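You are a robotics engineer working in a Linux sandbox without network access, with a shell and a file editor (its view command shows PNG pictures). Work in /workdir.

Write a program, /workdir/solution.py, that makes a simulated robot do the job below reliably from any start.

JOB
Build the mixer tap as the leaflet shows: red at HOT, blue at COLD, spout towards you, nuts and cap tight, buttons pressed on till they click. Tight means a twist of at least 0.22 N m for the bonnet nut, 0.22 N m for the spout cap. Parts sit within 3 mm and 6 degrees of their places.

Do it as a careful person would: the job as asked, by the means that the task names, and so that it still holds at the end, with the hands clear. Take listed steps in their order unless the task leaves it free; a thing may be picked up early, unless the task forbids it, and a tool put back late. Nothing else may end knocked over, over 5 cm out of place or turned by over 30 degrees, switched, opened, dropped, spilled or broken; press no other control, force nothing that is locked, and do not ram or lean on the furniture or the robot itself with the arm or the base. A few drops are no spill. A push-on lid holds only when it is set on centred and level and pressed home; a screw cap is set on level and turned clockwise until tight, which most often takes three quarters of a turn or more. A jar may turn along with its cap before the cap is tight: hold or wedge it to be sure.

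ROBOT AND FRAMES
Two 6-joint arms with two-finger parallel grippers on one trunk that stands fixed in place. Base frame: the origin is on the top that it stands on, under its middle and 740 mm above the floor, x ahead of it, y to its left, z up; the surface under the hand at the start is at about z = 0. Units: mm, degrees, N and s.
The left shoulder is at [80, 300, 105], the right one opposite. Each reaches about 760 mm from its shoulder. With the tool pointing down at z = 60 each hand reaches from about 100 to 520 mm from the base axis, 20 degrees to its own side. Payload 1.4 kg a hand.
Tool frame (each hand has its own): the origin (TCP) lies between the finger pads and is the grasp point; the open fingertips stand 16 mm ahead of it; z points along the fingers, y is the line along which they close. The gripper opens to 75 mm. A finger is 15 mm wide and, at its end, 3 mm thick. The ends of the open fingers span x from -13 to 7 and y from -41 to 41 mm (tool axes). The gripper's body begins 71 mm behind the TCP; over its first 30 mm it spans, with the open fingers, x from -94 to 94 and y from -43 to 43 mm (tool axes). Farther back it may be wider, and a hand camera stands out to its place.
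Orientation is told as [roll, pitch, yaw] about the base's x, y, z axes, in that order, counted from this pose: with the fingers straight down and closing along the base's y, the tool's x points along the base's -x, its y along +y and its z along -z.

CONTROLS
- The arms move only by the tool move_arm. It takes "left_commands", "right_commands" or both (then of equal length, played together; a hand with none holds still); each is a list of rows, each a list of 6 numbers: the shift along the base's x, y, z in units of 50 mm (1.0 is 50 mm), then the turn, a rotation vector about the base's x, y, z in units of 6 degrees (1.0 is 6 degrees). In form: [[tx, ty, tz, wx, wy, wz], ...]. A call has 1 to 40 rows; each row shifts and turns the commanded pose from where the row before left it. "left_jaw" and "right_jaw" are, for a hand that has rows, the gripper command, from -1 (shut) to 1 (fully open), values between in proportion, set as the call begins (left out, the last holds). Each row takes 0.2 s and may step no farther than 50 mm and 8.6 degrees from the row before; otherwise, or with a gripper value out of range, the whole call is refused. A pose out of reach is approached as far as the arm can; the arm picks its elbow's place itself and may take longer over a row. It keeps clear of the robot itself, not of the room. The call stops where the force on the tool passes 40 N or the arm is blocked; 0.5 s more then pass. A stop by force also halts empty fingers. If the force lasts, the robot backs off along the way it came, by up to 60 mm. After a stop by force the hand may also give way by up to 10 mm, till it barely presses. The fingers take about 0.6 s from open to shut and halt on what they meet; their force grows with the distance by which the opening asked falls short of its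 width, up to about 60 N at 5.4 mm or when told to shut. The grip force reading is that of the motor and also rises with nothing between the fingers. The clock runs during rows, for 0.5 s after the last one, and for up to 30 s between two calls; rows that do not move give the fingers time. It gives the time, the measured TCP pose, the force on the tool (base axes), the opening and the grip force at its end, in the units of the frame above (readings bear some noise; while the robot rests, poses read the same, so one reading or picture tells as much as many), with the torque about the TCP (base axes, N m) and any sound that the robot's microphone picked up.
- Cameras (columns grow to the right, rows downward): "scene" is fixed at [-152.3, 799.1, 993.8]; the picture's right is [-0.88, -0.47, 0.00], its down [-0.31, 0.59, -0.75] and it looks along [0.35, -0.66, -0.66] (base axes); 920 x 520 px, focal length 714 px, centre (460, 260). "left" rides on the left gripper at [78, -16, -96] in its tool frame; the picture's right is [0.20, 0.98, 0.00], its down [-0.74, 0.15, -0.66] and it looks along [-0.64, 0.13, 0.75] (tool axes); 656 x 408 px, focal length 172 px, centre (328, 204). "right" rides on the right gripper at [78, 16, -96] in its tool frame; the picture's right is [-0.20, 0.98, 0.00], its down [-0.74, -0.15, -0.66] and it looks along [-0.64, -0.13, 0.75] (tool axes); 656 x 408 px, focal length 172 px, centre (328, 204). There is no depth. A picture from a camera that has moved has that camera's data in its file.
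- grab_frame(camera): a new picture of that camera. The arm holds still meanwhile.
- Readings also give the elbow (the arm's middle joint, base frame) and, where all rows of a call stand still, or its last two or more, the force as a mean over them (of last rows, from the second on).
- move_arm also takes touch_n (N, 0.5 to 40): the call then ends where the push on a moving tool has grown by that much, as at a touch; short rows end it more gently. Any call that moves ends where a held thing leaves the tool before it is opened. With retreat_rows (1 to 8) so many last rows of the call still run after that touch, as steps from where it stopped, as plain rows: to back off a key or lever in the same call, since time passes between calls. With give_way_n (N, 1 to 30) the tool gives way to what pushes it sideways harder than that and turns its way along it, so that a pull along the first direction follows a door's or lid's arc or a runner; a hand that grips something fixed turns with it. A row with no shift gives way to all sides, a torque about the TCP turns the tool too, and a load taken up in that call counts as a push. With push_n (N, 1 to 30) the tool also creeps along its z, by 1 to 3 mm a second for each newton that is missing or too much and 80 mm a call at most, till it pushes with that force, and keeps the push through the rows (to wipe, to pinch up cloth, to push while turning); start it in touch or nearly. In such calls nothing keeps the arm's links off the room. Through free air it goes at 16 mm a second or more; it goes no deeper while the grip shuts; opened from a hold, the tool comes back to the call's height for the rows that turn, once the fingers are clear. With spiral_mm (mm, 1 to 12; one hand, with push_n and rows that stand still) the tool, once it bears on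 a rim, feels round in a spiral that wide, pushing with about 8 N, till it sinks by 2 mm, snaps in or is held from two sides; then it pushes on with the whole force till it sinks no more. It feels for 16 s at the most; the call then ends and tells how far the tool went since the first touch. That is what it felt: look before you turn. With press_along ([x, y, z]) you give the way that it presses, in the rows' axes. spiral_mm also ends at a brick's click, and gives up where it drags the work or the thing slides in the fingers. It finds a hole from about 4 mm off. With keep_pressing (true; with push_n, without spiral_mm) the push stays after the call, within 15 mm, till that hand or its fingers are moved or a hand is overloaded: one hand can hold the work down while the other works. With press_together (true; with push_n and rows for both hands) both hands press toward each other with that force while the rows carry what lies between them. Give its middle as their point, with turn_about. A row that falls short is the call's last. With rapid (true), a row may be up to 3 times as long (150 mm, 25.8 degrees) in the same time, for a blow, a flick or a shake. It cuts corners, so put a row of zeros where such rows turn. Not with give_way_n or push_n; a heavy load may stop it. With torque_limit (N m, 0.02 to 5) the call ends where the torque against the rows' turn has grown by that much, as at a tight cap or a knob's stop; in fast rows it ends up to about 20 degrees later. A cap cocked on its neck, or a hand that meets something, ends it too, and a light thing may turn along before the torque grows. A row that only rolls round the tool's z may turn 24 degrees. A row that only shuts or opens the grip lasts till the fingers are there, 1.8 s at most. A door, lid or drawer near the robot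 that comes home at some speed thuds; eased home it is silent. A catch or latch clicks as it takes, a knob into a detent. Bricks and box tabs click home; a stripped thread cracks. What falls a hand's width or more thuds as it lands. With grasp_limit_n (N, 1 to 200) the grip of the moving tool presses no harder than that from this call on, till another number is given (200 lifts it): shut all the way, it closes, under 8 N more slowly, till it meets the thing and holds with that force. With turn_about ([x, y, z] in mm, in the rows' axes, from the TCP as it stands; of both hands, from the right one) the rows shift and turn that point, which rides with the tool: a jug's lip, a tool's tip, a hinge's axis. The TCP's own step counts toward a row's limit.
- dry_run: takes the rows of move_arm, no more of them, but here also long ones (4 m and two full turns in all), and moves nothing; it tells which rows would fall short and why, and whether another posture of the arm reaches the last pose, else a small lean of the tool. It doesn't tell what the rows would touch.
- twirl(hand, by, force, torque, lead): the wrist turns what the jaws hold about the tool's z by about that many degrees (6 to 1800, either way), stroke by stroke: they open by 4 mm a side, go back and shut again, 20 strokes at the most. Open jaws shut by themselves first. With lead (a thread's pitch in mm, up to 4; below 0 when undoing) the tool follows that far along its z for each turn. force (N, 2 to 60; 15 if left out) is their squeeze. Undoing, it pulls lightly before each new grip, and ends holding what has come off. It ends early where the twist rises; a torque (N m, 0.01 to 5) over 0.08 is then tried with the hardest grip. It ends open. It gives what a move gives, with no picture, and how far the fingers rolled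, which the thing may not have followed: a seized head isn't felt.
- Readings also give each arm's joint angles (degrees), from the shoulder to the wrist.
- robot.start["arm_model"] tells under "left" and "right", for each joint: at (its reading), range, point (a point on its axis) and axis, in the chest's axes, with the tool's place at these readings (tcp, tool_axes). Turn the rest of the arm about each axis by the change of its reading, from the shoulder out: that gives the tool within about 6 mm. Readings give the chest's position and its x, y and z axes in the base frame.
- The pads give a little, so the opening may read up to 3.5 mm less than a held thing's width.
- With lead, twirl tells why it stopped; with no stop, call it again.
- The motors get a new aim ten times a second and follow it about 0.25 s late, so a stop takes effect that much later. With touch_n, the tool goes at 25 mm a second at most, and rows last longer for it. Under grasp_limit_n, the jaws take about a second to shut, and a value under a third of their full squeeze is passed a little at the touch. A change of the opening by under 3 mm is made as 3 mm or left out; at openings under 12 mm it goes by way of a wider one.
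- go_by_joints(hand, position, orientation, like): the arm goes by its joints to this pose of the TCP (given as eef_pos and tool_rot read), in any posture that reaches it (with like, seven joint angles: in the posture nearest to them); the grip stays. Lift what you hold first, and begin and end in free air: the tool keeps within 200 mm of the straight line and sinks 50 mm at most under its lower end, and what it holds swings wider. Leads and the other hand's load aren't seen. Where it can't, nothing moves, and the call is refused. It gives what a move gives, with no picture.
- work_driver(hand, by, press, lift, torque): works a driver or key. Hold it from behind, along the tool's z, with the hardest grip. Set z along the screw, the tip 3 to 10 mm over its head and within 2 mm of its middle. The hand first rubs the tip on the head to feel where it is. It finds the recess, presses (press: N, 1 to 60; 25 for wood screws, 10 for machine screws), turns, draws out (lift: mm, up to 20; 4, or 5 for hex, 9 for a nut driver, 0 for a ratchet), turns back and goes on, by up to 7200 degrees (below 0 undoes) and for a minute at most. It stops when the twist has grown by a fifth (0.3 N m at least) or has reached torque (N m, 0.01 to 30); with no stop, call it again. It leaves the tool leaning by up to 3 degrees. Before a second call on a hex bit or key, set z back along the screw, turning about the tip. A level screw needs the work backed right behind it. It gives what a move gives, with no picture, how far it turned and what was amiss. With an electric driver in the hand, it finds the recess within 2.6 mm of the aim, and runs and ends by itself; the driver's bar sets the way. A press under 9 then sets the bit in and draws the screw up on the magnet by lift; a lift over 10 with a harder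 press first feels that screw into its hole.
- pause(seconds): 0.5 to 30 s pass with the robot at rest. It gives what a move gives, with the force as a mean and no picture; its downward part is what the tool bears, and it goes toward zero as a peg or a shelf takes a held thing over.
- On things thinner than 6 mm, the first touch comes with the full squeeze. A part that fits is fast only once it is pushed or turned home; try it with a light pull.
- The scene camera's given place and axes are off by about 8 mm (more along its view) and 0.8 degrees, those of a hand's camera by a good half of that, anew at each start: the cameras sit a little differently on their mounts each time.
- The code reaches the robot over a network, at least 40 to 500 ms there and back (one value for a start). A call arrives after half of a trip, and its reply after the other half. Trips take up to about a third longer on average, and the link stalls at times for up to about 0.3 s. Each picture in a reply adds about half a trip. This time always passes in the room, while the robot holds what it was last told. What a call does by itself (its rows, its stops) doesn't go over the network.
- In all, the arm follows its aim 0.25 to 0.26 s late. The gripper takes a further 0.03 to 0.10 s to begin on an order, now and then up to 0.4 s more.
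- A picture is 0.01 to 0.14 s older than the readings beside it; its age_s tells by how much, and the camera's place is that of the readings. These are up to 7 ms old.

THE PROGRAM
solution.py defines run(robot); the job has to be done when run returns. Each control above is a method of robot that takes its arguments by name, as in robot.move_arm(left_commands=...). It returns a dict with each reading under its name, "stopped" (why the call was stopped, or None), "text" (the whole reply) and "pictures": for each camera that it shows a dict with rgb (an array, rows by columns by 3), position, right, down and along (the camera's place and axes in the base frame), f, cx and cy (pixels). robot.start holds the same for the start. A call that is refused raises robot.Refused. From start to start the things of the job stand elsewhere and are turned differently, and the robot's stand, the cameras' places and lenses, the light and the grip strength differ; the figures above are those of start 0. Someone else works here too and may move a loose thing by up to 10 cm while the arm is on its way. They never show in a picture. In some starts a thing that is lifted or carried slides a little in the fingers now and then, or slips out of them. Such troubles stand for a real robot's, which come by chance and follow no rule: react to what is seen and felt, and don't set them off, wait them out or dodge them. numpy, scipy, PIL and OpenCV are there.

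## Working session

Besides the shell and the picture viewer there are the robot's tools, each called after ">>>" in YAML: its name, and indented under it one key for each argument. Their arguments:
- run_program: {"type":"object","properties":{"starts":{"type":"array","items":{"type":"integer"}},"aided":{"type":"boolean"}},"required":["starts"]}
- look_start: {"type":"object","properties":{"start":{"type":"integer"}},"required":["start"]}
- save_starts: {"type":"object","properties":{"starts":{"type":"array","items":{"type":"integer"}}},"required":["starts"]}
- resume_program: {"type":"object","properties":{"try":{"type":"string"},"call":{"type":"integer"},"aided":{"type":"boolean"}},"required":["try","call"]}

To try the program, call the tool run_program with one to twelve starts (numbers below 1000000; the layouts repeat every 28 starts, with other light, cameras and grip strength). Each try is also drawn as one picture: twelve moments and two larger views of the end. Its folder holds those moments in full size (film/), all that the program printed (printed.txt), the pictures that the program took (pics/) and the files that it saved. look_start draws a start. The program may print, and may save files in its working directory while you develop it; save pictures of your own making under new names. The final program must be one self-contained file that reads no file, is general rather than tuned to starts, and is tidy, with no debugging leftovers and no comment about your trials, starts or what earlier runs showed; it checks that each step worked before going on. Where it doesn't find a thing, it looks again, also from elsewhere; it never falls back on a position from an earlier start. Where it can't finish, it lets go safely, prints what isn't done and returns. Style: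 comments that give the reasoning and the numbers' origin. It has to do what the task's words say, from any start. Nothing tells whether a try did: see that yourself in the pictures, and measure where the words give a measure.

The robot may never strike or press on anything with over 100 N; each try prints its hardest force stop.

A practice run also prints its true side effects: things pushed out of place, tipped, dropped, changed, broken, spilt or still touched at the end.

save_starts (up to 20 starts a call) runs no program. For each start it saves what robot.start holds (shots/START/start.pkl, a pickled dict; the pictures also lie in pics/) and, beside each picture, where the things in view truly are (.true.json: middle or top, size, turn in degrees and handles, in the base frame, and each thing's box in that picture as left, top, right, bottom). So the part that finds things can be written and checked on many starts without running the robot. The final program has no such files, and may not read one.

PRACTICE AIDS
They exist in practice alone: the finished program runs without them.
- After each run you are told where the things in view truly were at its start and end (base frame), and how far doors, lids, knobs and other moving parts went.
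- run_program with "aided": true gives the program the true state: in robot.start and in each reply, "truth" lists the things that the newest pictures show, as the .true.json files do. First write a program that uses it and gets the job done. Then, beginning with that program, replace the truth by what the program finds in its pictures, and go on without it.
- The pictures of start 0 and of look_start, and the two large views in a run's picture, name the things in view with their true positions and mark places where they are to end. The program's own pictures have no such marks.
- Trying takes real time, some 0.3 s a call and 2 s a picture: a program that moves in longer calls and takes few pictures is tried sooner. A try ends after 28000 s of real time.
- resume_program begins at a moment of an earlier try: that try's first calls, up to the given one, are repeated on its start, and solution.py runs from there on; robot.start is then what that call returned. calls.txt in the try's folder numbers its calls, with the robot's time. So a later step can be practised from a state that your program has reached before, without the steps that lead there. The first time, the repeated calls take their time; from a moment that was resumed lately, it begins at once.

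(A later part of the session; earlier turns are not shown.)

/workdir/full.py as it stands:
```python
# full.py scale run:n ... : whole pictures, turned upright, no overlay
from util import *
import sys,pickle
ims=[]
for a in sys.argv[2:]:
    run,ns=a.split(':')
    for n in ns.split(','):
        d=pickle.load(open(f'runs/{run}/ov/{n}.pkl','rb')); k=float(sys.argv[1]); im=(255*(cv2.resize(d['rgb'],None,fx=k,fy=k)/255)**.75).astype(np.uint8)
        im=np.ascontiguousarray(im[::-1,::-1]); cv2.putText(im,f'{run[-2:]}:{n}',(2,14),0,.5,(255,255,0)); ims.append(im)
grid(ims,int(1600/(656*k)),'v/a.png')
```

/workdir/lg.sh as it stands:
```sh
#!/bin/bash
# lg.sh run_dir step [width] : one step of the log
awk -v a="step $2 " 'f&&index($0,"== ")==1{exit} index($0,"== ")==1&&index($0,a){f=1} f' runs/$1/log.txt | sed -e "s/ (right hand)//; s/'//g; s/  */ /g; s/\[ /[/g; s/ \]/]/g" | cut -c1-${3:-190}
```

View /workdir/v/a.png

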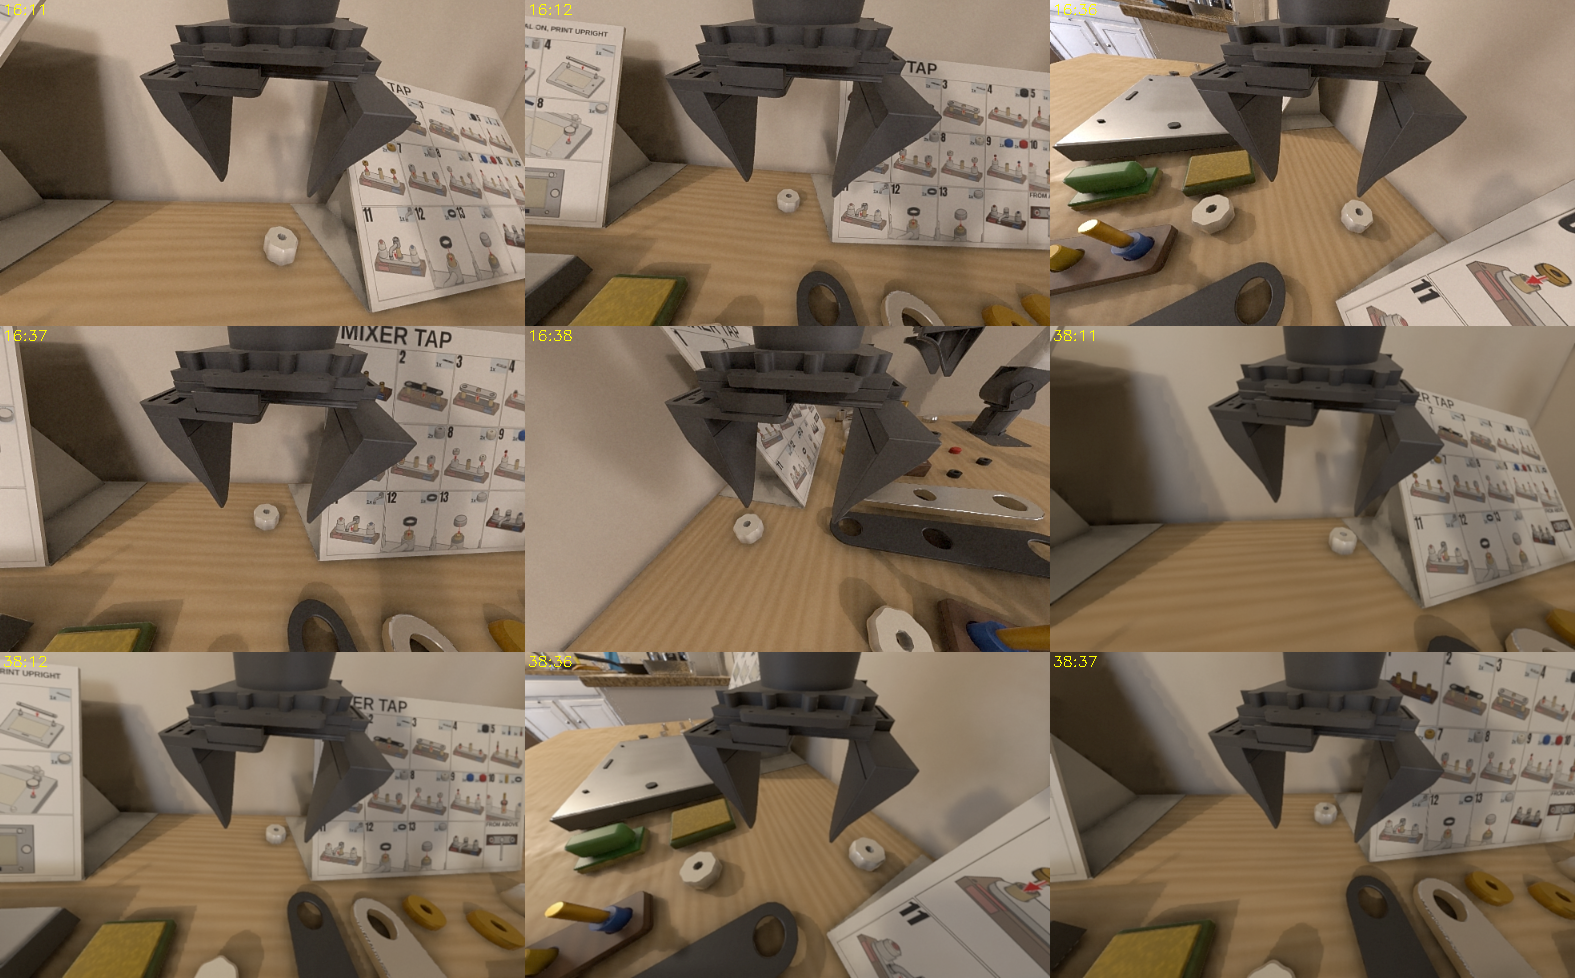

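```bash
cd /workdir && R=019_start112; ./lg.sh $R 12 170 | grep -E "SEEK|FALLEN|PLAN.*cost|!!|take/take|place/take|aside/take|LOOK.*(take|set_down)" | head -70
```

```text
 PLAN right hot button [179.8 -202.4 -0.2] -> [326.7 -90.4 108.5] cost 11 tips [0. 0. 2.5] take 15 5 put 40 5.0 tilt 0 1.1s
 LOOK 205 take/approach hot button sup 0.06 at [-147.7 -11. -0.2] tilt [0. 0.] hd 0.0 sw -0.14 {hot button: 0.06}
!! Trouble: the hot button is not where it was.
 SEEK 7 hot button [179.8 -202.4 -0.2] 130 [206, 207, 208]
 FALLEN 3 0.69 [166.5 -128.5 -0.4] axis [-0.03, -0.07, 1.0] hd 0 6s
 SEEK 8 hot button [166.5 -128.5 -0.4] 50 [206, 207, 208, 209, 210, 211]
 FALLEN 6 0.83 [165.8 -129.3 9.2] axis [0.15, 0.05, -0.99] hd -20 3s
 PLAN left hot button [165.9 -129.2 8.9] -> [234. 0. 9.8] cost 85 tips [0. 0. 9.6] take 330 -30 put 0 -44.155382689516905 tilt 14 1.0s
 PLAN right hot button [165.9 -129.2 8.9] -> [234. 0. 9.8] cost 38 tips [0. 0. 9.6] take 5 -35 put 0 -49.155382689516905 tilt 14 0.5s
 LOOK 212 take/approach hot button sup 0.94 at [-161.1 62.1 9.2] tilt [6.4 4.1] hd 54.4 sw -0.14 
 LOOK 213 take/approach hot button sup 0.94 at [-161.2 62.1 9.4] tilt [6.7 4.1] hd 54.5 sw -0.13 {deck cover: 0.37}
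 1291 #624 r take/take 5 {grasp_limit_n: 40, right_jaw: -1.0} tcp [-158.6 66.9 20.5] F [-0.5 -0.5 1.9] w 18.6 g 35.6
 1292 #625 r take/take 4 tcp [-158.2 67.8 34.1] F [-0.1 0.2 0.2] w 18.6 g 35.6 foot [-160.3 62.7 23.]
 LOOK 214 take/take hot button sup 1.0 at [-160.2 62.3 22.8] tilt [7.1 4.6] hd 54.5 sw -0.02 inhand [-0.4 -0.1 12.3] -144.3 
!! Trouble: the hot button slipped out of the fingers.
 SEEK 9 hot button [168.9 -126.4 59.5] 130 [215, 216, 217]
 FALLEN 3 0.72 [164.1 -123.9 9.3] axis [0.15, -0.09, -0.98] hd 164 5s
 PLAN left hot button [164.2 -124. 8.9] -> [234. 0. 9.8] cost 58 tips [0. 0. 9.6] take 230 -30 put 0 -44.155382689516905 tilt 14 0.8s
 PLAN right hot button [164.2 -124. 8.9] -> [234. 0. 9.8] cost 45 tips [0. 0. 9.6] take 260 -35 put 0 -49.155382689516905 tilt 14 0.5s
 LOOK 218 take/approach hot button sup 0.94 at [-162.8 67.4 9.2] tilt [7.6 1.6] hd 138.1 sw -0.06 {deck cover: 0.39, bonnet nut: 0.04}
 LOOK 219 take/approach hot button sup 0.94 at [-162.9 67.4 9.3] tilt [7.9 1.2] hd 138.2 sw -0.04 {deck cover: 0.38}
 1327 #645 r take/take 5 {grasp_limit_n: 40, right_jaw: -1.0} tcp [-159.2 71.9 19.8] F [-0.5 0.2 2.] w 18.9 g 35.5
 1328 #646 r take/take 4 tcp [-158.4 72.5 33.4] F [0.2 -0.8 -1.1] w 18.9 g 34.9 foot [-162.5 68.5 22.9]
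 LOOK 220 take/take hot button sup 0.95 at [-162.8 68.1 22.6] tilt [7.9 1.4] hd 138.1 sw 0.10 inhand [0.5 -0. 12.1] -144.9 {bonnet nut: 0.12}
 LOOK 221 move_aside/set_down hot button sup 0.95 at [-95.1 192. 23.2] tilt [55.4 0.4] hd 124.6 sw 0.08 inhand [0.5 -0.1 12.1] -144.9 
 LOOK 222 move_aside/set_down hot button sup 0.18 at [-92.1 189.3 9.8] tilt [57.3 0.] hd 180.0 sw 0.08 {hot button: 0.18}
!! Trouble: the hot button is not where it was.
 SEEK 10 hot button [234. -1.7 9.8] 130 [223, 224, 225]
 FALLEN 3 0.71 [214. -0.8 12.] axis [0.12, 0.12, -0.99] hd -91 7s
 PLAN left hot button [214. -0.8 11.7] -> [234. 0. 9.8] cost 36 tips [0. 0. 9.6] take 220 -35 put 0 -49.155382689516905 tilt 14 1.0s
 PLAN right hot button [214. -0.8 11.7] -> [234. 0. 9.8] cost 37 tips [0. 0. 9.6] take 190 -35 put 0 -49.155382689516905 tilt 14 0.6s
 LOOK 226 take/approach hot button sup 1.0 at [-112.2 190.3 11.9] tilt [4.3 9.5] hd -175.2 sw 0.05 
 LOOK 227 take/approach hot button sup 1.0 at [-112.2 190.2 11.9] tilt [3.7 10.7] hd -175.1 sw 0.04 
 1379 #669 l take/take 5 {grasp_limit_n: 40, left_jaw: -1.0} tcp [-108.8 193. 21.6] F [-1.7 0.7 0.5] w 19.1 g 35.9
 1380 #670 l take/take 4 tcp [-108.9 194.8 35.7] F [0.1 -0.8 -0.8] w 19.1 g 35.5 foot [-112.6 192.5 26.]
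 LOOK 228 take/take hot button sup 0.91 at [-114.5 191.2 26.] tilt [2.7 10.6] hd -175.2 sw 0.04 inhand [0.8 0.4 10.8] -145.3 
 LOOK 229 move_aside/set_down hot button sup 0.86 at [-94.7 190.6 24.] tilt [55.4 0.] hd 168.0 sw 0.04 inhand [0.8 0.4 10.8] -145.6 
 LOOK 230 move_aside/set_down hot button sup 0.52 at [-88.7 189. 9.1] tilt [57.3 2.] hd -178.3 sw -0.03 {bell cover: 0.27, tap knob: 0.36}
 SEEK 11 hot button [237.4 -2. 9.1] 130 [231, 232, 233]
 FALLEN 3 0.72 [255.6 -2.9 14.] axis [-0.07, 0.4, -0.91] hd -25 6s
 PLAN left hot button [255.4 -2.9 14.] -> [234. 0. 9.8] cost 39 tips [0. 0. 9.6] take 185 -35 put 0 -49.155382689516905 tilt 14 0.9s
 PLAN right hot button [255.4 -2.9 14.] -> [234. 0. 9.8] cost 29 tips [0. 0. 9.6] take 235 -35 put 0 -49.155382689516905 tilt 14 0.6s
 LOOK 234 take/approach hot button sup 0.97 at [-70.8 188.1 13.6] tilt [-1.1 22.6] hd -134.9 sw -0.17 
 LOOK 235 take/approach hot button sup 0.78 at [-70.8 188.1 13.4] tilt [-0.3 22.9] hd -135.0 sw -0.22 
 1432 #694 r take/take 5 {grasp_limit_n: 40, right_jaw: -1.0} tcp [-71.5 190.2 21.3] F [0. -0.6 0.6] w 18.9 g 34.9
 1433 #695 r take/take 4 tcp [-72.1 189.7 34.5] F [0. 0.5 0.3] w 20.0 g 0.5 foot [-71.5 187.6 26.6]
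 LOOK 236 take/take hot button sup 0.85 at [-71.5 186.2 25.8] tilt [-0.6 23.] hd -135.0 sw 0.34 inhand [2. 0. 8.5] -144.5 
 LOOK 237 move_aside/set_down hot button sup 0.78 at [-94.1 191.2 24.2] tilt [55.5 0.3] hd 161.0 sw 0.35 inhand [2. 0.1 8.5] -144.1 
 LOOK 238 move_aside/set_down hot button sup 0.48 at [-88.4 193.6 9.8] tilt [57.3 0.7] hd -177.5 sw 0.30 {bell cover: 0.33}
 SEEK 12 hot button [237.7 2.6 9.8] 130 [239, 240, 241]
 FALLEN 3 0.73 [252.9 1.6 12.9] axis [0.14, 0.21, -0.97] hd -69 5s
 PLAN left hot button [253.1 1.7 12.3] -> [234. 0. 9.8] cost 36 tips [0. 0. 9.6] take 230 -35 put 0 -49.155382689516905 tilt 14 0.9s
 PLAN right hot button [253.1 1.7 12.3] -> [234. 0. 9.8] cost 38 tips [0. 0. 9.6] take 300 -35 put 0 -49.155382689516905 tilt 14 0.7s
 LOOK 242 take/approach hot button sup 0.94 at [-73. 192.6 12.] tilt [3.2 15.4] hd -179.0 sw 0.15 
 LOOK 243 take/approach hot button sup 0.82 at [-72.9 192.7 11.8] tilt [2.6 16.] hd -178.9 sw 0.12 
 1483 #718 l take/take 5 {grasp_limit_n: 40, left_jaw: -1.0} tcp [-69.5 194.4 20.8] F [-0.2 0.7 0.2] w 19.1 g 36.1
 1485 #719 l take/take 4 tcp [-69.2 194.4 33.3] F [1. -0.1 -1.4] w 19.1 g 35.9 foot [-72.4 192.5 24.3]
 LOOK 244 take/take hot button sup 0.81 at [-72.6 192.3 23.7] tilt [1.8 15.9] hd -178.8 sw 0.14 inhand [0.4 0.3 9.8] -145.5 
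 LOOK 245 move_aside/set_down hot button sup 0.73 at [-95.3 192.1 23.2] tilt [55.3 0.3] hd 162.8 sw 0.14 inhand [0.5 0.3 9.8] -146.0 
 LOOK 246 move_aside/set_down hot button sup 0.42 at [-89.7 192. 9.1] tilt [57.2 3.4] hd -177.3 sw 0.07 
 SEEK 13 hot button [236.4 1. 9.1] 130 [247, 248, 249]
 FALLEN 3 0.71 [253. 1.4 12.6] axis [0.12, 0.16, -0.98] hd -72 6s
 PLAN left hot button [253. 1.4 12.6] -> [234. 0. 9.8] cost 38 tips [0. 0. 9.6] take 210 -35 put 0 -49.155382689516905 tilt 14 0.9s
 PLAN right hot button [253. 1.4 12.6] -> [234. 0. 9.8] cost 38 tips [0. 0. 9.6] take 305 -35 put 0 -49.155382689516905 tilt 14 0.6s
 LOOK 250 take/approach hot button sup 0.97 at [-73.2 192.1 12.6] tilt [5. 13.] hd 177.0 sw 0.01 
 LOOK 251 take/approach hot button sup 0.91 at [-73.3 192.1 12.6] tilt [5.5 13.5] hd 177.3 sw -0.00 
 1540 #744 r take/take 5 {grasp_limit_n: 40, right_jaw: -1.0} tcp [-78.3 194.9 23.5] F [0.6 2.3 2.3] w 19.3 g 35.9
 1542 #745 r take/take 4 tcp [-77.7 194.9 37.3] F [0.2 0. -0.2] w 19.3 g 35.5 foot [-73.2 191.8 26.3]
 LOOK 252 take/take hot button sup 0.83 at [-73.1 191.4 25.9] tilt [5.6 13.2] hd 177.2 sw 0.12 inhand [0.2 0.1 12.5] -145.2 
 LOOK 253 move_aside/set_down hot button sup 0.83 at [-93.8 191.2 24.8] tilt [55.5 0.3] hd 19.8 sw 0.14 inhand [0.2 0.2 12.5] -145.3 
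```

```bash
cd /workdir && python3 cr.py 019_start112 160 "hot button:20:212,213,214,218,219,220,221,222,226,227,228,229,230,234,235,236,237,238,242,243,244,245,246,250,251,252,253" 
```

```text
(no output)
```

View /workdir/v/a.png

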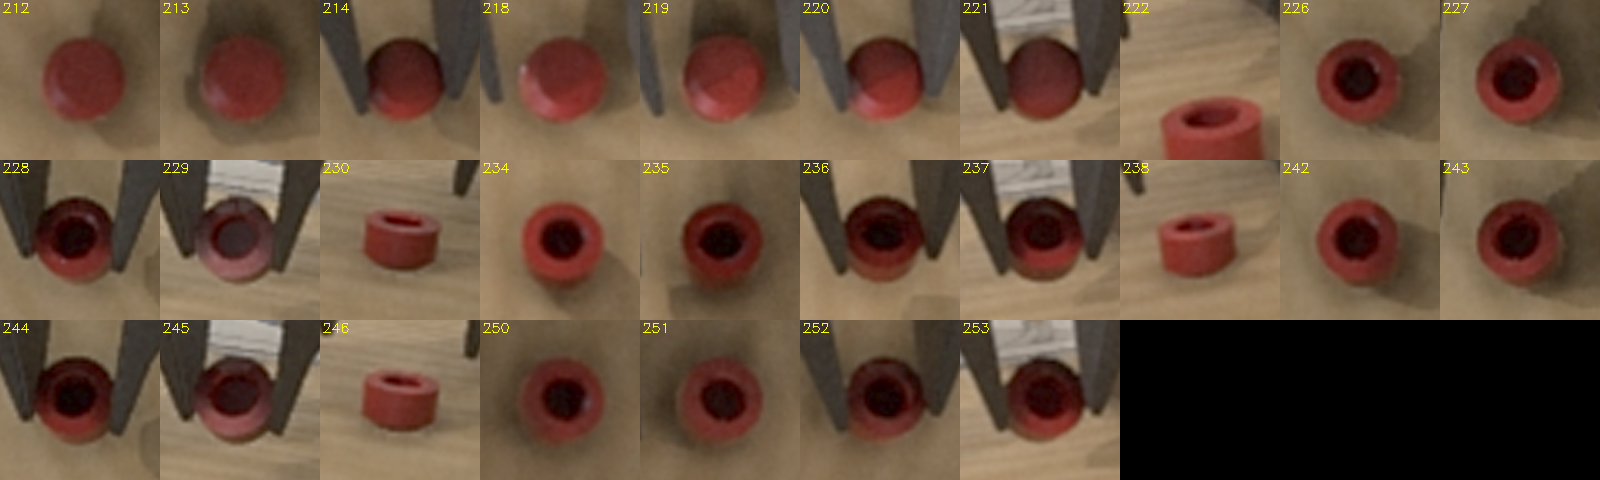

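```bash
cd /workdir && S='s/ (right hand)//; s/'"'"'//g; s/  */ /g'; sed -n 296,318p runs/019_start116/log.txt | grep -v settle | sed -e "$S" | cut -c1-190; echo; ./lg.sh 019_start116 3 170 | grep -v settle | sed -n 8,42p; echo;  grep -B12 -A6 "arm was blocked" runs/019_start123/log.txt | sed -e "$S" | cut -c1-210 | head -24
```

```text
 LOOK 102 insert/arrived hot cartridge sup 0.5 at [-0.6 99.6 47.8] tilt [-0.4 -0.2] hd -55.4 sw 0.15 inhand [-0.3 -0.3 49.8] 0.2 
 458 #273 r place/let_go 4 {right_jaw: -0.46} tcp [-1.5 99.9 97.6] F [0.6 0.5 0.7] w 20.8 g 0.0
 460 #274 r let_go/withdraw 7 tcp [ -2. 98.9 138.1] F [-0.5 -1.2 -1.2] w 20.8 g 0.1
 LOOK 103 mount/place hot cartridge sup 0.76 at [-0.2 99.8 47.6] tilt [-0.4 -0.3] hd -55.4 sw 0.48 
== cold cartridge -100.0 step 5 call 275 real 558s
 PLAN right cold cartridge [329.9 201.9 5.6] -> [ 322.7 -294.8 47.5] None 1.3s
 PLAN left cold cartridge [329.9 201.9 5.6] -> [240. 0. -0.] cost 7 tips [ 0. 0. 34.] take 340 0 put 300 0.0 tilt 0 0.0s
 PLAN right cold cartridge [329.9 201.9 5.6] -> [240. 0. -0.] cost 25 tips [ 0. 0. 34.] take 60 35 put 60 35.0 tilt 0 3.7s
 470 #277 r travel/park 14 tcp [ -90.8 -103.6 160.7] F [ 0.4 0.6 -0.9] w 20.8 g 0.0
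 474 #279 l travel/travel 16 {left_jaw: -0.15} tcp [ 4. 394.8 94.4] F [ 0.3 -0.6 0.2] w 32.0 g 0.1
 LOOK 104 take/approach cold cartridge sup 0.81 at [ 4.2 396.7 5.6] tilt [0. 0.] hd 0.2 sw 0.29 {left fingers: 0.12, diverter: 0.19}
!! Trouble: the diverter is not where it was.
 478 #281 l travel/travel 17 {left_jaw: 1.0} tcp [-65.3 411.8 150.1] F [ 0.1 0.6 -1.1] w 75.0 g 0.0
 LOOK 105 <genexpr>/view_from cold cartridge sup 0.82 at [ 4.2 396.7 5.6] tilt [0. 0.] hd 0.2 sw 0.29 
 483 #283 l travel/travel 16 {left_jaw: 1.0} tcp [-63.4 411.9 149.8] F [-0.6 0.6 -0.3] w 75.0 g 0.1
 LOOK 106 <genexpr>/view_from cold cartridge sup 0.77 at [ 4.2 396.7 5.6] tilt [0. 0.] hd 0.2 sw 0.29 
 487 #285 l travel/travel 16 {left_jaw: 1.0} tcp [-63.3 413.8 150.3] F [-1.8 -0.7 0.1] w 75.0 g 0.1
 LOOK 107 <genexpr>/view_from cold cartridge sup 0.25 at [ 4.2 396.7 5.6] tilt [0. 0.] hd 0.2 sw 0.29 {cold cartridge: 0.25, tap knob: 0.26}
 SEEK 4 diverter [280.9 211.2 6.1] 130 [105, 106, 107]
 FALLEN 3 0.62 [283.5 211. 28.2] axis [-0.0, -0.08, -1.0] hd 15 4s
!! Leaving out a viewpoint: the left hand cannot reach [264. 218. 148.].
!! Leaving out a viewpoint: the left hand cannot reach [264. 218. 148.].
!! Leaving out a viewpoint: the left hand cannot reach [264. 218. 148.].

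 288 #159 r take/take 4 tcp [-92.6 134.7 32.7] F [0.4 0.2 0.] w 17.5 g 37.0 foot [-92.6 135. 14.1]
 LOOK 63 take/take valve seat sup 0.53 at [-91.6 134.9 13.9] tilt [0.2 0.4] hd -0.5 sw -0.17 inhand [-0.9 -0.3 18.4] -0.0 {base plate: 0.12}
 293 #161 r travel/travel 18 tcp [-0.6 -100.8 101.5] F [1.8 -0.3 1.] w 17.5 g 36.3 foot [0.3 -101.1 83.2]
 LOOK 64 place/insert valve seat sup 0.73 at [0.1 -101.1 83.2] tilt [0.7 -0.1] hd -70.4 sw -0.10 inhand [-0.8 -0.4 18.4] -0.7 
 LOOK 65 insert/align valve seat sup 0.61 at [0.3 -99.5 76.9] tilt [0.5 -0.2] hd -70.5 sw -0.05 inhand [-0.7 -0.4 18.4] -1.2 
 LOOK 66 insert/align valve seat sup 0.81 at [0.3 -99.4 77.] tilt [0.2 -0.2] hd -70.4 sw -0.03 inhand [-0.7 -0.4 18.4] -1.5 
 LOOK 67 insert/align valve seat sup 0.74 at [-0.8 -99.3 76.8] tilt [-0. -0.2] hd -70.9 sw -0.04 inhand [-0.6 -0.4 18.4] -1.4 
 305 #172 r insert/touch 6 {touch_n: 10} tcp [-1. -98.8 90.4] F [0.4 -0.5 5.6] w 17.5 g 36.6 foot [0.1 -99.1 72.1]
 LOOK 68 insert/arrived valve seat sup 0.65 at [0.2 -99.3 72.7] tilt [-0.5 -0.2] hd -70.8 sw -0.05 inhand [-0.6 -0.4 18.4] -1.2 
 306 #174 r place/insert 3 tcp [-1.5 -100. 96.5] F [-1.3 0.2 -0.9] w 17.5 g 36.1 foot [-0.6 -100.5 78.2]
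 LOOK 69 place/insert valve seat sup 0.68 at [-0.6 -100.9 78.1] tilt [0.3 0.4] hd -70.7 sw -0.04 inhand [-0.6 -0.4 18.4] -1.4 
 LOOK 70 insert/align valve seat sup 0.68 at [-1.1 -101. 76.8] tilt [0.2 0.3] hd -70.7 sw -0.03 inhand [-0.6 -0.4 18.4] -1.4 
 LOOK 71 insert/align valve seat sup 0.65 at [-0.4 -99.5 77.2] tilt [0.3 -0.1] hd -70.6 sw -0.02 inhand [-0.6 -0.4 18.4] -1.6 
 LOOK 72 insert/align valve seat sup 0.71 at [-0.1 -99.4 77.3] tilt [0.3 -0.] hd -70.6 sw -0.01 inhand [-0.5 -0.5 18.4] -1.7 {bell cover: 0.32}
 315 #183 r insert/touch 6 {touch_n: 10} tcp [-1.1 -99.7 90.7] F [1.6 -1. 8.6] w 17.5 g 36.6 foot [-0. -100.1 72.4]
 LOOK 73 insert/arrived valve seat sup 0.7 at [0.2 -99.6 72.7] tilt [-0.1 -0.2] hd -70.6 sw -0.01 inhand [-0.5 -0.4 18.4] -1.7 
 317 #185 r place/insert 3 tcp [-2.6 -99.3 94.7] F [-0.7 0. -1.1] w 17.5 g 36.0 foot [-1.6 -99.7 76.4]
 LOOK 74 place/insert valve seat sup 0.61 at [-1.4 -99.6 75.9] tilt [-0.1 -0.1] hd -70.6 sw -0.02 inhand [-0.6 -0.4 18.4] -1.6 
 LOOK 75 insert/align valve seat sup 0.61 at [0.3 -99.7 78.] tilt [-0.1 -0.] hd -70.6 sw -0.01 inhand [-0.5 -0.5 18.4] -1.7 {bell cover: 0.29}
 322 #190 r insert/touch 6 {touch_n: 10} tcp [-1. -99.5 91.] F [1.8 0.5 5.9] w 17.5 g 36.2 foot [0.2 -99.9 72.7]
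 LOOK 76 insert/arrived valve seat sup 0.65 at [0.3 -99.9 72.8] tilt [-0.4 -0.1] hd -70.6 sw -0.02 inhand [-0.5 -0.5 18.4] -1.6 {bell cover: 0.37}
 324 #192 r place/insert 3 tcp [-2.1 -99. 96.8] F [0.3 -0.3 -0.5] w 17.5 g 36.6 foot [-1. -99.5 78.5]
 LOOK 77 place/insert valve seat sup 0.71 at [-1.1 -99.8 78.3] tilt [0.1 -0.] hd -70.6 sw -0.01 inhand [-0.5 -0.5 18.4] -1.7 
 LOOK 78 insert/align valve seat sup 0.68 at [-0.4 -99.9 77.4] tilt [0.1 -0.1] hd -70.6 sw -0.01 inhand [-0.5 -0.5 18.4] -1.7 
 329 #197 r insert/touch 6 {touch_n: 10} tcp [-1.1 -98.7 90.7] F [1.4 0.1 8.2] w 17.5 g 36.5 foot [-0. -99.2 72.4]
 LOOK 79 insert/arrived valve seat sup 0.74 at [-0. -99.7 72.8] tilt [-0. 0.] hd -70.6 sw -0.01 inhand [-0.5 -0.5 18.4] -1.7 
 330 #199 r place/insert 3 tcp [-1.9 -98.8 95.9] F [1.6 -0.4 -0.7] w 17.5 g 36.4 foot [-0.8 -99.3 77.5]
 LOOK 80 place/insert valve seat sup 0.81 at [-0.7 -99.7 77.] tilt [0. 0.1] hd -70.6 sw -0.01 inhand [-0.5 -0.5 18.4] -1.7 
 332 #201 r place/insert 4 tcp [-0.9 -99.6 100.9] F [0. -0.4 -0.1] w 17.5 g 36.3 foot [0.2 -100.1 82.6]
!! Trouble: the valve seat does not go down its post.
 337 #202 r travel/travel 19 tcp [-91.5 135. 30.7] F [0.3 0.3 -0.4] w 17.5 g 35.4 foot [-90.6 135.8 12.3]
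 LOOK 81 recover/set_down valve seat sup 0.52 at [-90.1 135.5 12.9] tilt [-0.6 -0.2] hd -0.7 sw -0.02 inhand [-0.5 -0.5 18.4] -1.6 {base plate: 0.08}
 340 #205 r set_down/touch 6 {touch_n: 6} tcp [-91.4 135.3 18.3] F [-0.5 -0.1 5.8] w 17.5 g 36.5 foot [-90.5 136.2 -0.]
 342 #206 r set_down/let_go 4 {right_jaw: -0.23} tcp [-91.5 135.4 17.4] F [-0.3 -0.8 0.4] w 28.5 g 0.0
 344 #207 r let_go/withdraw 5 tcp [-91.1 135.1 34.9] F [-0.6 -0.3 -0.1] w 28.5 g 0.0

 LOOK 186 insert/arrived tap knob sup 0.47 at [-12.2 -75.2 105.7] tilt [ 2.4 -6.1] hd -111.1 sw 0.02 inhand [ 4.1 -0. 27.8] 2.6 
 1068 #566 r insert/push 3 {push_n: 10, press_along: [0, 0, -1], spiral_mm: 3} tcp [ -5.1 -77.8 132.3] F [-0.8 2.8 9.1] w 43.0 g 37.8 foot [-11.9 -74.3 105.3] the right tool went since the first touch: [0.5, 0.
 LOOK 187 insert/arrived tap knob sup 0.49 at [-12.7 -74.5 105.9] tilt [ 3.5 -6.9] hd -112.3 sw 0.01 inhand [ 4.1 -0. 27.8] 2.4 {base plate: 0.28}
 1070 #568 r place/insert 8 tcp [ -1.2 -79. 141.3] F [-2.3 9.3 -2. ] w 43.0 g 37.3 foot [ -7.4 -76. 114.1]
 LOOK 188 place/insert tap knob sup 0.53 at [ -8. -74.5 113.7] tilt [ 2.4 -6.6] hd -109.7 sw 0.01 inhand [ 4.1 -0. 27.8] 2.4 {base plate: 0.23, bonnet nut: 0.29}
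 1072 #570 r align/settle 4 tcp [ -0.7 -79.5 143.5] F [-3.7 15. -1.7] w 43.0 g 37.7 foot [ -6.7 -76.5 116.2]
 1073 #571 r align/settle 4 tcp [ -0.4 -80. 143.7] F [-4. 19.2 0.8] w 43.0 g 37.9 foot [ -6.4 -77. 116.4]
 LOOK 189 insert/align tap knob sup 0.59 at [ -6.7 -75. 116.8] tilt [ 1.6 -6.6] hd -109.9 sw 0.02 inhand [ 4.1 -0. 27.8] 2.3 {base plate: 0.23, bonnet nut: 0.31}
 1074 #573 r align/settle 4 tcp [ -0.9 -79. 144.1] F [-3.6 20.8 1.7] w 43.0 g 37.6 foot [ -6.7 -75.9 116.8]
 1076 #574 r align/settle 4 tcp [ -0.9 -79.3 143.8] F [-4. 22.5 4.2] w 43.0 g 37.7 foot [ -6.7 -76.2 116.5]
 LOOK 190 insert/align tap knob sup 0.55 at [ -6.7 -75.2 116.8] tilt [ 1.2 -6.6] hd -110.0 sw 0.03 inhand [ 4.1 -0. 27.8] 2.3 {base plate: 0.23, bonnet nut: 0.35}
 1077 #576 r align/settle 4 tcp [ -1.1 -79.2 143.4] F [-3.8 25.3 8.2] w 43.0 g 37.6 foot [ -6.7 -76. 116.1]
 1079 #577 r align/settle 4 tcp [ -2.6 -74.3 144.3] F [-0.8 2.3 -0.1] w 43.0 g 37.8 foot [ -8.4 -70.5 117. ] stopped in row 4: the arm was blocked
!! Trouble: the right hand was stopped on its way (stopped in row 4: the arm was blocked; the commanded pose is now the measured one).
 1083 #578 r travel/travel 18 tcp [-83.9 186.4 38.6] F [-0.4 -0.2 2.8] w 43.0 g 37.3 foot [-86.1 181.6 10.9]
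 LOOK 191 recover/set_down tap knob sup 0.47 at [-81.5 180. 11.3] tilt [-2.2 1.2] hd -50.3 sw 0.04 inhand [ 4.1 -0. 27.9] 2.3 {tap knob: 0.29}
 1084 #580 r set_down/settle 3 tcp [-81.4 185.7 38. ] F [-0.8 -3.1 5.6] w 43.0 g 37.8 foot [-83.5 180.5 10.4]
 1086 #581 r set_down/settle 3 tcp [-82.4 185.8 37.6] F [ 1.5 -2.5 5.7] w 43.0 g 37.4 foot [-84.7 180.7 10. ]
 1087 #582 r set_down/touch 6 {touch_n: 6} tcp [-81.9 184.5 38.2] F [ 0.5 -0.2 2. ] w 43.0 g 37.3 foot [-84.1 179.3 10.6] stopped in row 3: TOUCH
 1088 #583 r set_down/let_go 4 {right_jaw: 0.46} tcp [-82.2 184.7 38.2] F [-0.7 -1.5 0.8] w 55.0 g 0.0
```

```bash
cd /workdir && for r in runs/019_start*; do echo "-- $r"; grep -E "!! Trouble: the .*(slipped|not where)|FALLEN" $r/log.txt | cut -c1-100 | head -14 | awk '{printf "%s |", $0} /FALLEN/{print ""}' | sed -e 's/  */ /g; s/!! Trouble: the//g; s/out of the fingers//; s/is not where it was/MOVED/'; done 2>&1 | grep -v "cold cartridge" | cut -c1-150 | head -70
```

```text
-- runs/019_start112
 valve seat slipped . | FALLEN 3 0.78 [ 213.9 -108.3 -0.4] axis [-0.11, -0.01, 0.99] hd -10 13s |
 bonnet nut MOVED. | FALLEN 3 0.77 [ 415. -145.9 0.2] axis [-0.02, 0.0, 1.0] hd -1 11s |
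 tap knob slipped . | FALLEN 2 0.75 [325.7 154.6 27.4] axis [-0.05, -0.22, -0.97] hd -29 3s |
 FALLEN 3 0.66 [224. -1.5 22.8] axis [1.0, 0.07, 0.01] hd 17 5s |
 FALLEN 6 0.67 [247.9 -0.3 22.8] axis [-1.0, -0.06, 0.0] hd 8 4s |
 FALLEN 3 0.73 [238.6 -3.4 0.7] axis [-0.01, -0.01, 1.0] hd 20 6s |
 hot button MOVED. | FALLEN 3 0.69 [ 166.5 -128.5 -0.4] axis [-0.03, -0.07, 1.0] hd 0 6s |
 FALLEN 6 0.83 [ 165.8 -129.3 9.2] axis [0.15, 0.05, -0.99] hd -20 3s |
 hot button slipped . | FALLEN 3 0.72 [ 164.1 -123.9 9.3] axis [0.15, -0.09, -0.98] hd 164 5s |
-- runs/019_start115
 spout cap MOVED. | FALLEN 3 0.76 [ 138.2 -391.5 -0.8] axis [-0.01, 0.02, 1.0] hd -4 8s |
-- runs/019_start116
 FALLEN 3 0.3 [208. 13.9 27.9] axis [-0.12, 0.56, -0.82] hd -17 8s |
 FALLEN 19 0.56 [572.4 151.1 3.5] axis [0.04, 0.06, 1.0] hd 4 19s |
 FALLEN 22 0.41 [577.4 153.6 -1.9] axis [-0.07, -0.03, 1.0] hd 4 11s |
 diverter MOVED. | FALLEN 3 0.62 [283.5 211. 28.2] axis [-0.0, -0.08, -1.0] hd 15 4s |
 FALLEN 3 0.62 [283.5 211. 28.2] axis [-0.0, -0.08, -1.0] hd -25 3s |
 cold button MOVED. | FALLEN 3 0.75 [ 228.4 -171.1 10.4] axis [0.42, -0.33, -0.84] hd -7 5s |
 FALLEN 3 0.32 [325.5 -97.2 97.8] axis [-0.99, 0.11, 0.02] hd 11 6s |
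 FALLEN 6 0.39 [323.2 -93.9 107.4] axis [0.02, -0.08, -1.0] hd 26 9s |
 FALLEN 22 0.51 [575.4 155.5 13.9] axis [-0.78, 0.06, 0.62] hd 3 14s |
 FALLEN 25 0.31 [581.8 150.8 0.7] axis [-0.17, 0.11, 0.98] hd -1 6s |
-- runs/019_start118
 FALLEN 3 0.22 [167.3 22.5 14.1] axis [0.66, -0.55, 0.51] hd -2 20s |
 FALLEN 19 0.68 [597.8 105.7 24.7] axis [-0.06, 0.02, -1.0] hd 13 15s |
 FALLEN 22 0.69 [598.7 105.3 24.3] axis [-0.05, 0.04, -1.0] hd 83 16s |
 FALLEN 3 0.59 [232.5 -2.7 22.7] axis [1.0, 0.1, 0.02] hd -22 4s |
 FALLEN 6 0.66 [256.1 -0.4 22.7] axis [-0.99, -0.1, -0.01] hd 35 5s |
 FALLEN 3 0.69 [243.5 -1.7 1.7] axis [-0.0, -0.02, 1.0] hd -4 5s |
 FALLEN 6 0.7 [243.6 -1.9 1.4] axis [-0.01, -0.01, 1.0] hd 28 5s |
 bearing ring MOVED. | FALLEN 3 0.76 [ 242.8 -260.9 8.4] axis [0.09, -0.04, -0.99] hd 130 6s |
-- runs/019_start119
-- runs/019_start121
 bonnet nut slipped . | FALLEN 3 0.73 [ 449.3 -169. 14.2] axis [0.03, -0.0, -1.0] hd 123 7s |
 bonnet nut slipped . | FALLEN 3 0.68 [240.4 -17.4 18.5] axis [0.98, 0.18, 0.06] hd -26 6s |
 FALLEN 6 0.76 [239.9 -17.3 19.2] axis [0.98, 0.18, 0.02] hd -21 5s |
 FALLEN 3 0.68 [240.3 1.2 -1.4] axis [-0.08, 0.01, 1.0] hd 16 6s |
 FALLEN 6 0.69 [239.7 1.3 -0.8] axis [-0.02, -0.0, 1.0] hd -20 4s |
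 bell cover slipped . | FALLEN 3 0.73 [ 403.2 -194.9 1.4] axis [0.01, -0.0, 1.0] hd -13 8s |
 bell cover MOVED. | FALLEN 3 0.61 [ 463.3 -314.7 0.8] axis [-0.0, -0.01, 1.0] hd 0 7s |
 FALLEN 6 0.65 [ 463. -315. 0.9] axis [0.0, -0.0, 1.0] hd -4 6s |
-- runs/019_start123
 bonnet nut slipped . | FALLEN 3 0.74 [ 447. -125.1 0.5] axis [0.01, -0.0, 1.0] hd -22 8s |
-- runs/019_start124
 tap knob MOVED. | FALLEN 3 0.71 [438.9 188.1 0.6] axis [-0.07, 0.04, 1.0] hd 2 3s |
-- runs/019_start125
 FALLEN 3 0.32 [222.2 13.4 25.6] axis [0.11, 0.33, -0.94] hd 8 20s |
 FALLEN 6 0.33 [259.2 -10.5 17.9] axis [0.1, 0.97, 0.22] hd 3 22s |
 FALLEN 22 0.68 [513.7 220.9 1. ] axis [-0.0, 0.03, 1.0] hd -7 27s |
 FALLEN 25 0.64 [513.4 221. 1.5] axis [0.01, 0.02, 1.0] hd 11 9s |
-- runs/019_start126
 deck cover MOVED. | FALLEN 3 0.84 [266.5 19.6 -0.2] axis [0.0, -0.0, 1.0] hd 92 30s |
-- runs/019_start138
 FALLEN 3 0.26 [450.6 17.6 13.2] axis [-0.71, -0.35, 0.61] hd 1 15s |
 FALLEN 19 0.41 [626.4 129. 11.2] axis [-0.37, 0.13, 0.92] hd 13 27s |
 FALLEN 22 0.38 [620.9 127.7 12.5] axis [-0.28, 0.17, 0.95] hd -5 8s |
 FALLEN 6 0.73 [326.7 191.4 6. ] axis [-0.02, -0.01, 1.0] hd -10 9s |
 FALLEN 6 0.71 [327.4 191.6 5.7] axis [-0.01, -0.02, 1.0] hd 4 10s |
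 FALLEN 6 0.7 [327.9 191.9 5.8] axis [-0.01, -0.02, 1.0] hd 24 6s |
```

```bash
cd /workdir && ./lg.sh 019_start123 11 200 | grep -v "settle" | sed -n 14,34p; python3 cr.py 019_start123 200 "tap knob:45:181,182,183,184,185,186,187,188:d"; cp v/a.png v/b.png; grep -E "LOOK.*(take|set_down).*tap knob sup" runs/019_start118/log.txt | cut -c1-130 | sed -n 7,30p
```

```text
 LOOK 177 move_aside/set_down tap knob sup 0.67 at [-86.7 187.8 15.] tilt [-1.7 2.9] hd -50.3 sw -0.61 inhand [2.5 0.3 17.9] -24.1 {bonnet nut: 0.15}
 1013 #537 l set_down/touch 6 {touch_n: 6} tcp [-89.8 191.8 18.5] F [-0.4 -0.4 1.9] w 43.1 g 38.7 foot [-87.3 187.5 1.2] stopped in row 5 (left hand): TOUCH
 1015 #538 l set_down/let_go 4 {left_jaw: 0.46} tcp [-89.9 191.7 18.6] F [0.2 0.1 -0.2] w 54.1 g 0.1
 1016 #539 l let_go/withdraw 5 tcp [-89.8 191.8 46.4] F [-1.1 -0.2 -1.] w 54.1 g 0.1
 LOOK 178 move_aside/set_down tap knob sup 0.72 at [-86.1 186.8 0.] tilt [0. -0.] hd -49.9 sw -0.44 {bonnet nut: 0.2, bell cover: 0.34, tap knob: 0.15}
 PLAN right tap knob [239.6 -0.4 0.] -> [330.3 -285.8 84.3] cost 7 tips [0. 0. 5.] take 110 0 put 0 0.0 tilt 0 0.0s
 1022 #542 l travel/park 24 tcp [-110.6 598.1 166.3] F [-1. -1. -1.] w 54.1 g 0.0
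 1027 #544 r travel/travel 18 {right_jaw: 0.73} tcp [-84.5 187.9 48.4] F [0.1 -0.7 0.9] w 64.8 g 0.0
 LOOK 179 take/approach tap knob sup 0.63 at [-86.1 187. 0.1] tilt [0. -0.] hd -50.0 sw -0.37 {tap knob: 0.18}
 1028 #546 r take/approach 5 tcp [-85.6 186.3 23.] F [0.6 0.3 0.4] w 64.8 g 0.1
 LOOK 180 take/approach tap knob sup 0.63 at [-86.2 187.1 0.1] tilt [0. -0.] hd -49.9 sw -0.33 {bonnet nut: 0.16, tap knob: 0.21}
 1033 #550 r take/take 5 {grasp_limit_n: 40, right_jaw: -1.0} tcp [-85.8 187.4 21.4] F [-0.2 -1.7 1.3] w 43.1 g 38.1
 1035 #551 r take/take 4 tcp [-86.6 186.9 34.3] F [-0.5 -0.2 -2.1] w 43.1 g 37.9 foot [-86.9 186.5 13.]
 LOOK 181 take/take tap knob sup 0.59 at [-86.9 186.7 12.8] tilt [0.4 -0.1] hd -49.9 sw -0.23 inhand [0.5 -0.1 21.2] -0.1 {bonnet nut: 0.16, tap knob: 0.12}
 1039 #553 r travel/travel 19 tcp [-5.9 -80.8 145.9] F [-3.3 7. -1.7] w 43.0 g 37.5 foot [-7. -78.7 124.8]
 LOOK 182 place/insert tap knob sup 0.16 at [-7.3 -76.7 125.4] tilt [1.8 -7.] hd -109.6 sw -0.23 inhand [0.5 -0.1 21.2] -0.1 {bonnet nut: 0.27, tap knob: 0.16}
 LOOK 183 insert/align tap knob sup 0.57 at [-12.9 -75.6 114.] tilt [-0.9 -6.5] hd -109.7 sw -0.02 inhand [4.1 -0. 27.5] 3.0 {bonnet nut: 0.33}
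 LOOK 184 insert/align tap knob sup 0.54 at [-10.7 -75.9 118.] tilt [2.6 -6.3] hd -110.3 sw 0.01 inhand [4. -0. 27.7] 2.8 {base plate: 0.19, bonnet nut: 0.24}
 LOOK 185 insert/align tap knob sup 0.49 at [-10.5 -75.9 117.6] tilt [2.1 -6.3] hd -110.4 sw 0.01 inhand [4. 0. 27.8] 2.7 {base plate: 0.13, bonnet nut: 0.19}
 1050 #564 r insert/touch 11 {touch_n: 10} tcp [-7.7 -74.4 133.4] F [-2.3 2.3 1.3] w 43.0 g 38.0 foot [-14.3 -70.8 106.3] stopped in row 6: TOUCH
 LOOK 186 insert/arrived tap knob sup 0.47 at [-12.2 -75.2 105.7] tilt [2.4 -6.1] hd -111.1 sw 0.02 inhand [4.1 -0. 27.8] 2.6 
  LOOK 196 take/approach tap knob sup 0.5 at [-66.5 192.1  22.4] tilt [-57.   -6.3] hd 6.5 sw -0.05 {'base plate': 0.0, 'bell cove
  LOOK 197 take/take tap knob sup 0.51 at [-68.2 193.3  35.1] tilt [-56.9  -6.8] hd 7.3 sw 0.08 inhand [-7.6 -0.2 21. ] 39.4 {'bas
  LOOK 198 move_aside/set_down tap knob sup 0.59 at [-78.9 193.2  23.5] tilt [-13.8 -23.4] hd 87.4 sw 0.09 inhand [-7.6 -0.2 21. ]
  LOOK 199 move_aside/set_down tap knob sup 0.59 at [-78.6 190.5   0. ] tilt [-0.  0.] hd 90.9 sw 0.11 {'bonnet nut': 0.05}
  LOOK 206 take/approach tap knob sup 0.59 at [-79.  190.9   0.1] tilt [-0.  0.] hd 27.5 sw 0.10 {'bonnet nut': 0.02}
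  LOOK 207 take/approach tap knob sup 0.59 at [-78.9 190.9   0.1] tilt [-0.  0.] hd 27.5 sw 0.09 {'bonnet nut': 0.1}
  LOOK 208 take/take tap knob sup 0.55 at [-79.4 191.   12.4] tilt [ 0.4 -0. ] hd 27.5 sw 0.00 inhand [ 0.2 -0.1 20.6] -0.1 {'bonn
  LOOK 213 take/approach tap knob sup 0.61 at [ 52.8 412.1   0.8] tilt [0. 0.] hd -0.2 sw 0.01 
  LOOK 214 take/approach tap knob sup 0.63 at [ 52.8 412.1   0.8] tilt [0. 0.] hd -0.2 sw 0.01 
  LOOK 215 take/take tap knob sup 0.7 at [ 52.4 412.7  15.2] tilt [ 0.4 -0.5] hd -0.0 sw -0.10 inhand [-2.4  0.5 19.4] -0.2 
  LOOK 216 move_aside/set_down tap knob sup 0.71 at [-82.  192.7  13.2] tilt [-0.1 -0.1] hd -5.7 sw -0.09 inhand [-2.5  0.5 19.4] 
  LOOK 217 move_aside/set_down tap knob sup 0.72 at [-82.2 193.    0. ] tilt [-0. -0.] hd -5.6 sw -0.02 
  LOOK 218 take/approach tap knob sup 0.61 at [-82.3 193.2   0.1] tilt [-0. -0.] hd -5.6 sw -0.02 
  LOOK 219 take/approach tap knob sup 0.6 at [-82.4 193.2   0.1] tilt [-0. -0.] hd -5.6 sw -0.02 {'bonnet nut': 0.04}
  LOOK 220 take/take tap knob sup 0.57 at [-81.6 192.4  12.2] tilt [0.4 0.1] hd -5.8 sw -0.11 inhand [ 0.2 -0.2 20.5] -0.5 {'tap k
```

View /workdir/v/b.png

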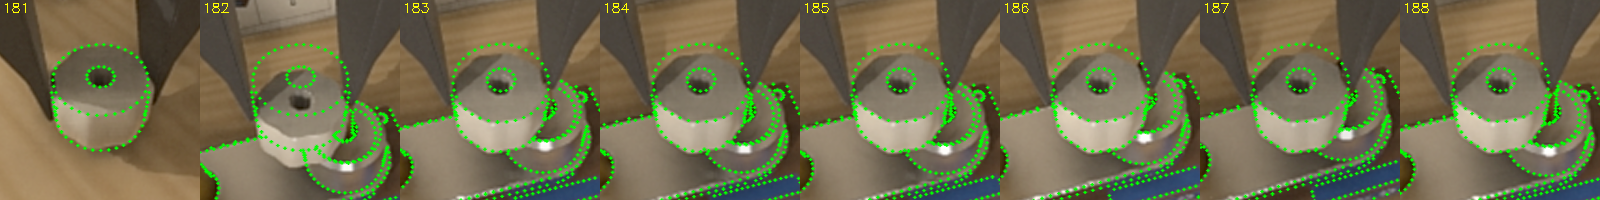

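```bash
cd /workdir && ./lg.sh 019_start123 11 200 | grep -E "^ 10(39|4[0-9]|9[0-9]) |^ 11[0-2][0-9] |PLAN" | head -30 | cut -c1-150; grep -E "LOOK.*(take|set_down).*tap knob sup" runs/019_start118/log.txt | cut -c1-110 | sed -n 1,7p; python3 full.py 1.2 019_start123:182,184
```

```text
 PLAN right tap knob [589.1 183.9 0.6] -> [330.3 -285.8 84.3] None 1.3s
 PLAN left tap knob [589.1 183.9 0.6] -> [240. 0. -0.] cost 20 tips [0. 0. 5.] take 350 25 put 300 25.0 tilt 0 1.2s
 PLAN right tap knob [589.1 183.9 0.6] -> [240. 0. -0.] None 2.9s
 PLAN right tap knob [239.6 -0.4 0.] -> [330.3 -285.8 84.3] cost 7 tips [0. 0. 5.] take 110 0 put 0 0.0 tilt 0 0.0s
 1039 #553 r travel/travel 19 tcp [-5.9 -80.8 145.9] F [-3.3 7. -1.7] w 43.0 g 37.5 foot [-7. -78.7 124.8]
 1041 #555 r align/settle 4 tcp [-7.9 -79. 141.2] F [-1.4 9.8 1.7] w 43.0 g 37.9 foot [-9.1 -76.7 120.1]
 1042 #556 r align/settle 4 tcp [-7.8 -79.1 140.7] F [-2.4 10.5 3.2] w 43.0 g 37.4 foot [-9.1 -77. 119.6]
 1044 #558 r align/settle 4 tcp [-4.1 -79.4 145.2] F [-5.6 14. -1.9] w 43.0 g 37.3 foot [-10.7 -76.5 118.4]
 1045 #559 r align/settle 4 tcp [-3.7 -79.8 145.3] F [-3.3 16.3 1.9] w 43.0 g 37.7 foot [-10.3 -77. 118.5]
 1047 #561 r align/settle 4 tcp [-4. -79.2 145.1] F [-4.1 18.9 3.8] w 43.0 g 37.2 foot [-10.5 -76.2 118.1]
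 1048 #562 r align/settle 4 tcp [-4.2 -79.5 144.7] F [-3.7 20.5 4.4] w 43.0 g 38.1 foot [-10.5 -76.6 117.6]
 1090 #584 r let_go/withdraw 5 tcp [-82.3 185.1 47.] F [-0.2 -1.1 -0.3] w 55.0 g 0.1
 PLAN right tap knob [245.6 -4.4 0.2] -> [330.3 -285.8 84.3] cost 9 tips [0. 0. 5.] take 85 0 put 20 0.0 tilt 0 0.0s
 1093 #586 r travel/travel 10 {right_jaw: 0.73} tcp [-80.3 183.5 48.1] F [0.1 -0.7 1.2] w 65.0 g 0.1
 1094 #588 r take/approach 5 tcp [-80.1 182.9 24.] F [0.7 -0.1 0.] w 65.0 g 0.0
 1096 #590 r approach/settle 3 tcp [-79.9 183.4 21.8] F [-0.1 -0.5 0.4] w 65.0 g 0.1
 1097 #591 r approach/settle 3 tcp [-79.8 182.4 21.4] F [-1.1 -0.7 -1.2] w 65.0 g 0.1
 1099 #592 r take/take 5 {grasp_limit_n: 40, right_jaw: -1.0} tcp [-80.7 182.2 21.7] F [1.5 1.8 2.5] w 42.8 g 38.7
 1100 #593 r take/take 4 tcp [-81.5 182. 34.9] F [-1.1 -0.3 -1.8] w 42.8 g 38.3 foot [-80.8 182.4 13.4]
 1105 #595 r travel/travel 19 tcp [-1.3 -100.5 144.5] F [-0.3 0. -0.7] w 42.8 g 38.1 foot [-0.7 -100.8 123.]
 1106 #597 r align/settle 3 tcp [-0.8 -98.7 137.6] F [1.2 0.7 -0.3] w 42.8 g 37.7 foot [-0.3 -99. 116.]
 1108 #598 r align/settle 3 tcp [-0.9 -100.9 137.2] F [1. 0.1 0.3] w 42.8 g 38.3 foot [-0.4 -101.2 115.7]
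 1109 #600 r align/settle 3 tcp [-0.4 -99.2 137.2] F [0.3 -0.2 -0.6] w 42.8 g 37.8 foot [0.2 -99.6 115.7]
 1110 #601 r align/settle 3 tcp [-0.4 -99.8 137.7] F [-1.9 0. -1.4] w 42.8 g 38.3 foot [0.1 -100.2 116.2]
 1111 #603 r align/settle 3 tcp [-0.2 -98.9 137.4] F [1.1 -0.3 -0.1] w 42.8 g 38.7 foot [0.4 -99.3 115.9]
 1112 #604 r align/settle 3 tcp [-0.3 -99.8 137.5] F [-0.5 -0.2 -0.7] w 42.8 g 38.3 foot [0.3 -100.2 116.]
 1114 #606 r insert/touch 10 {touch_n: 10} tcp [-1. -99.9 134.1] F [-0.6 -0.1 -1.1] w 42.8 g 38.2 foot [-0.5 -100.3 112.6] stopped in row 3: TOUCH
  LOOK 184 take/approach tap knob sup 0.57 at [276.3 302.2  23.5] tilt [ 0. -0.] hd -156.2 sw -0.29 
  LOOK 185 take/approach tap knob sup 0.57 at [276.3 302.1  23.5] tilt [ 0. -0.] hd -156.2 sw -0.29 
  LOOK 186 take/take tap knob sup 0.57 at [275.  302.6  32.5] tilt [-0.6  0.3] hd -156.2 sw -0.15 inhand [-7.2
  LOOK 187 move_aside/set_down tap knob sup 0.68 at [-67.8 194.   35. ] tilt [-55.5  -3.6] hd -160.7 sw -0.13 
  LOOK 188 move_aside/set_down tap knob sup 0.79 at [-67.  191.8  21.2] tilt [-57.1  -3.5] hd 179.9 sw -0.03 {
  LOOK 195 take/approach tap knob sup 0.65 at [-66.5 192.1  22.5] tilt [-56.9  -6.3] hd 6.7 sw -0.07 {'base pl
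  LOOK 196 take/approach tap knob sup 0.5 at [-66.5 192.1  22.4] tilt [-57.   -6.3] hd 6.5 sw -0.05 {'base pla
```

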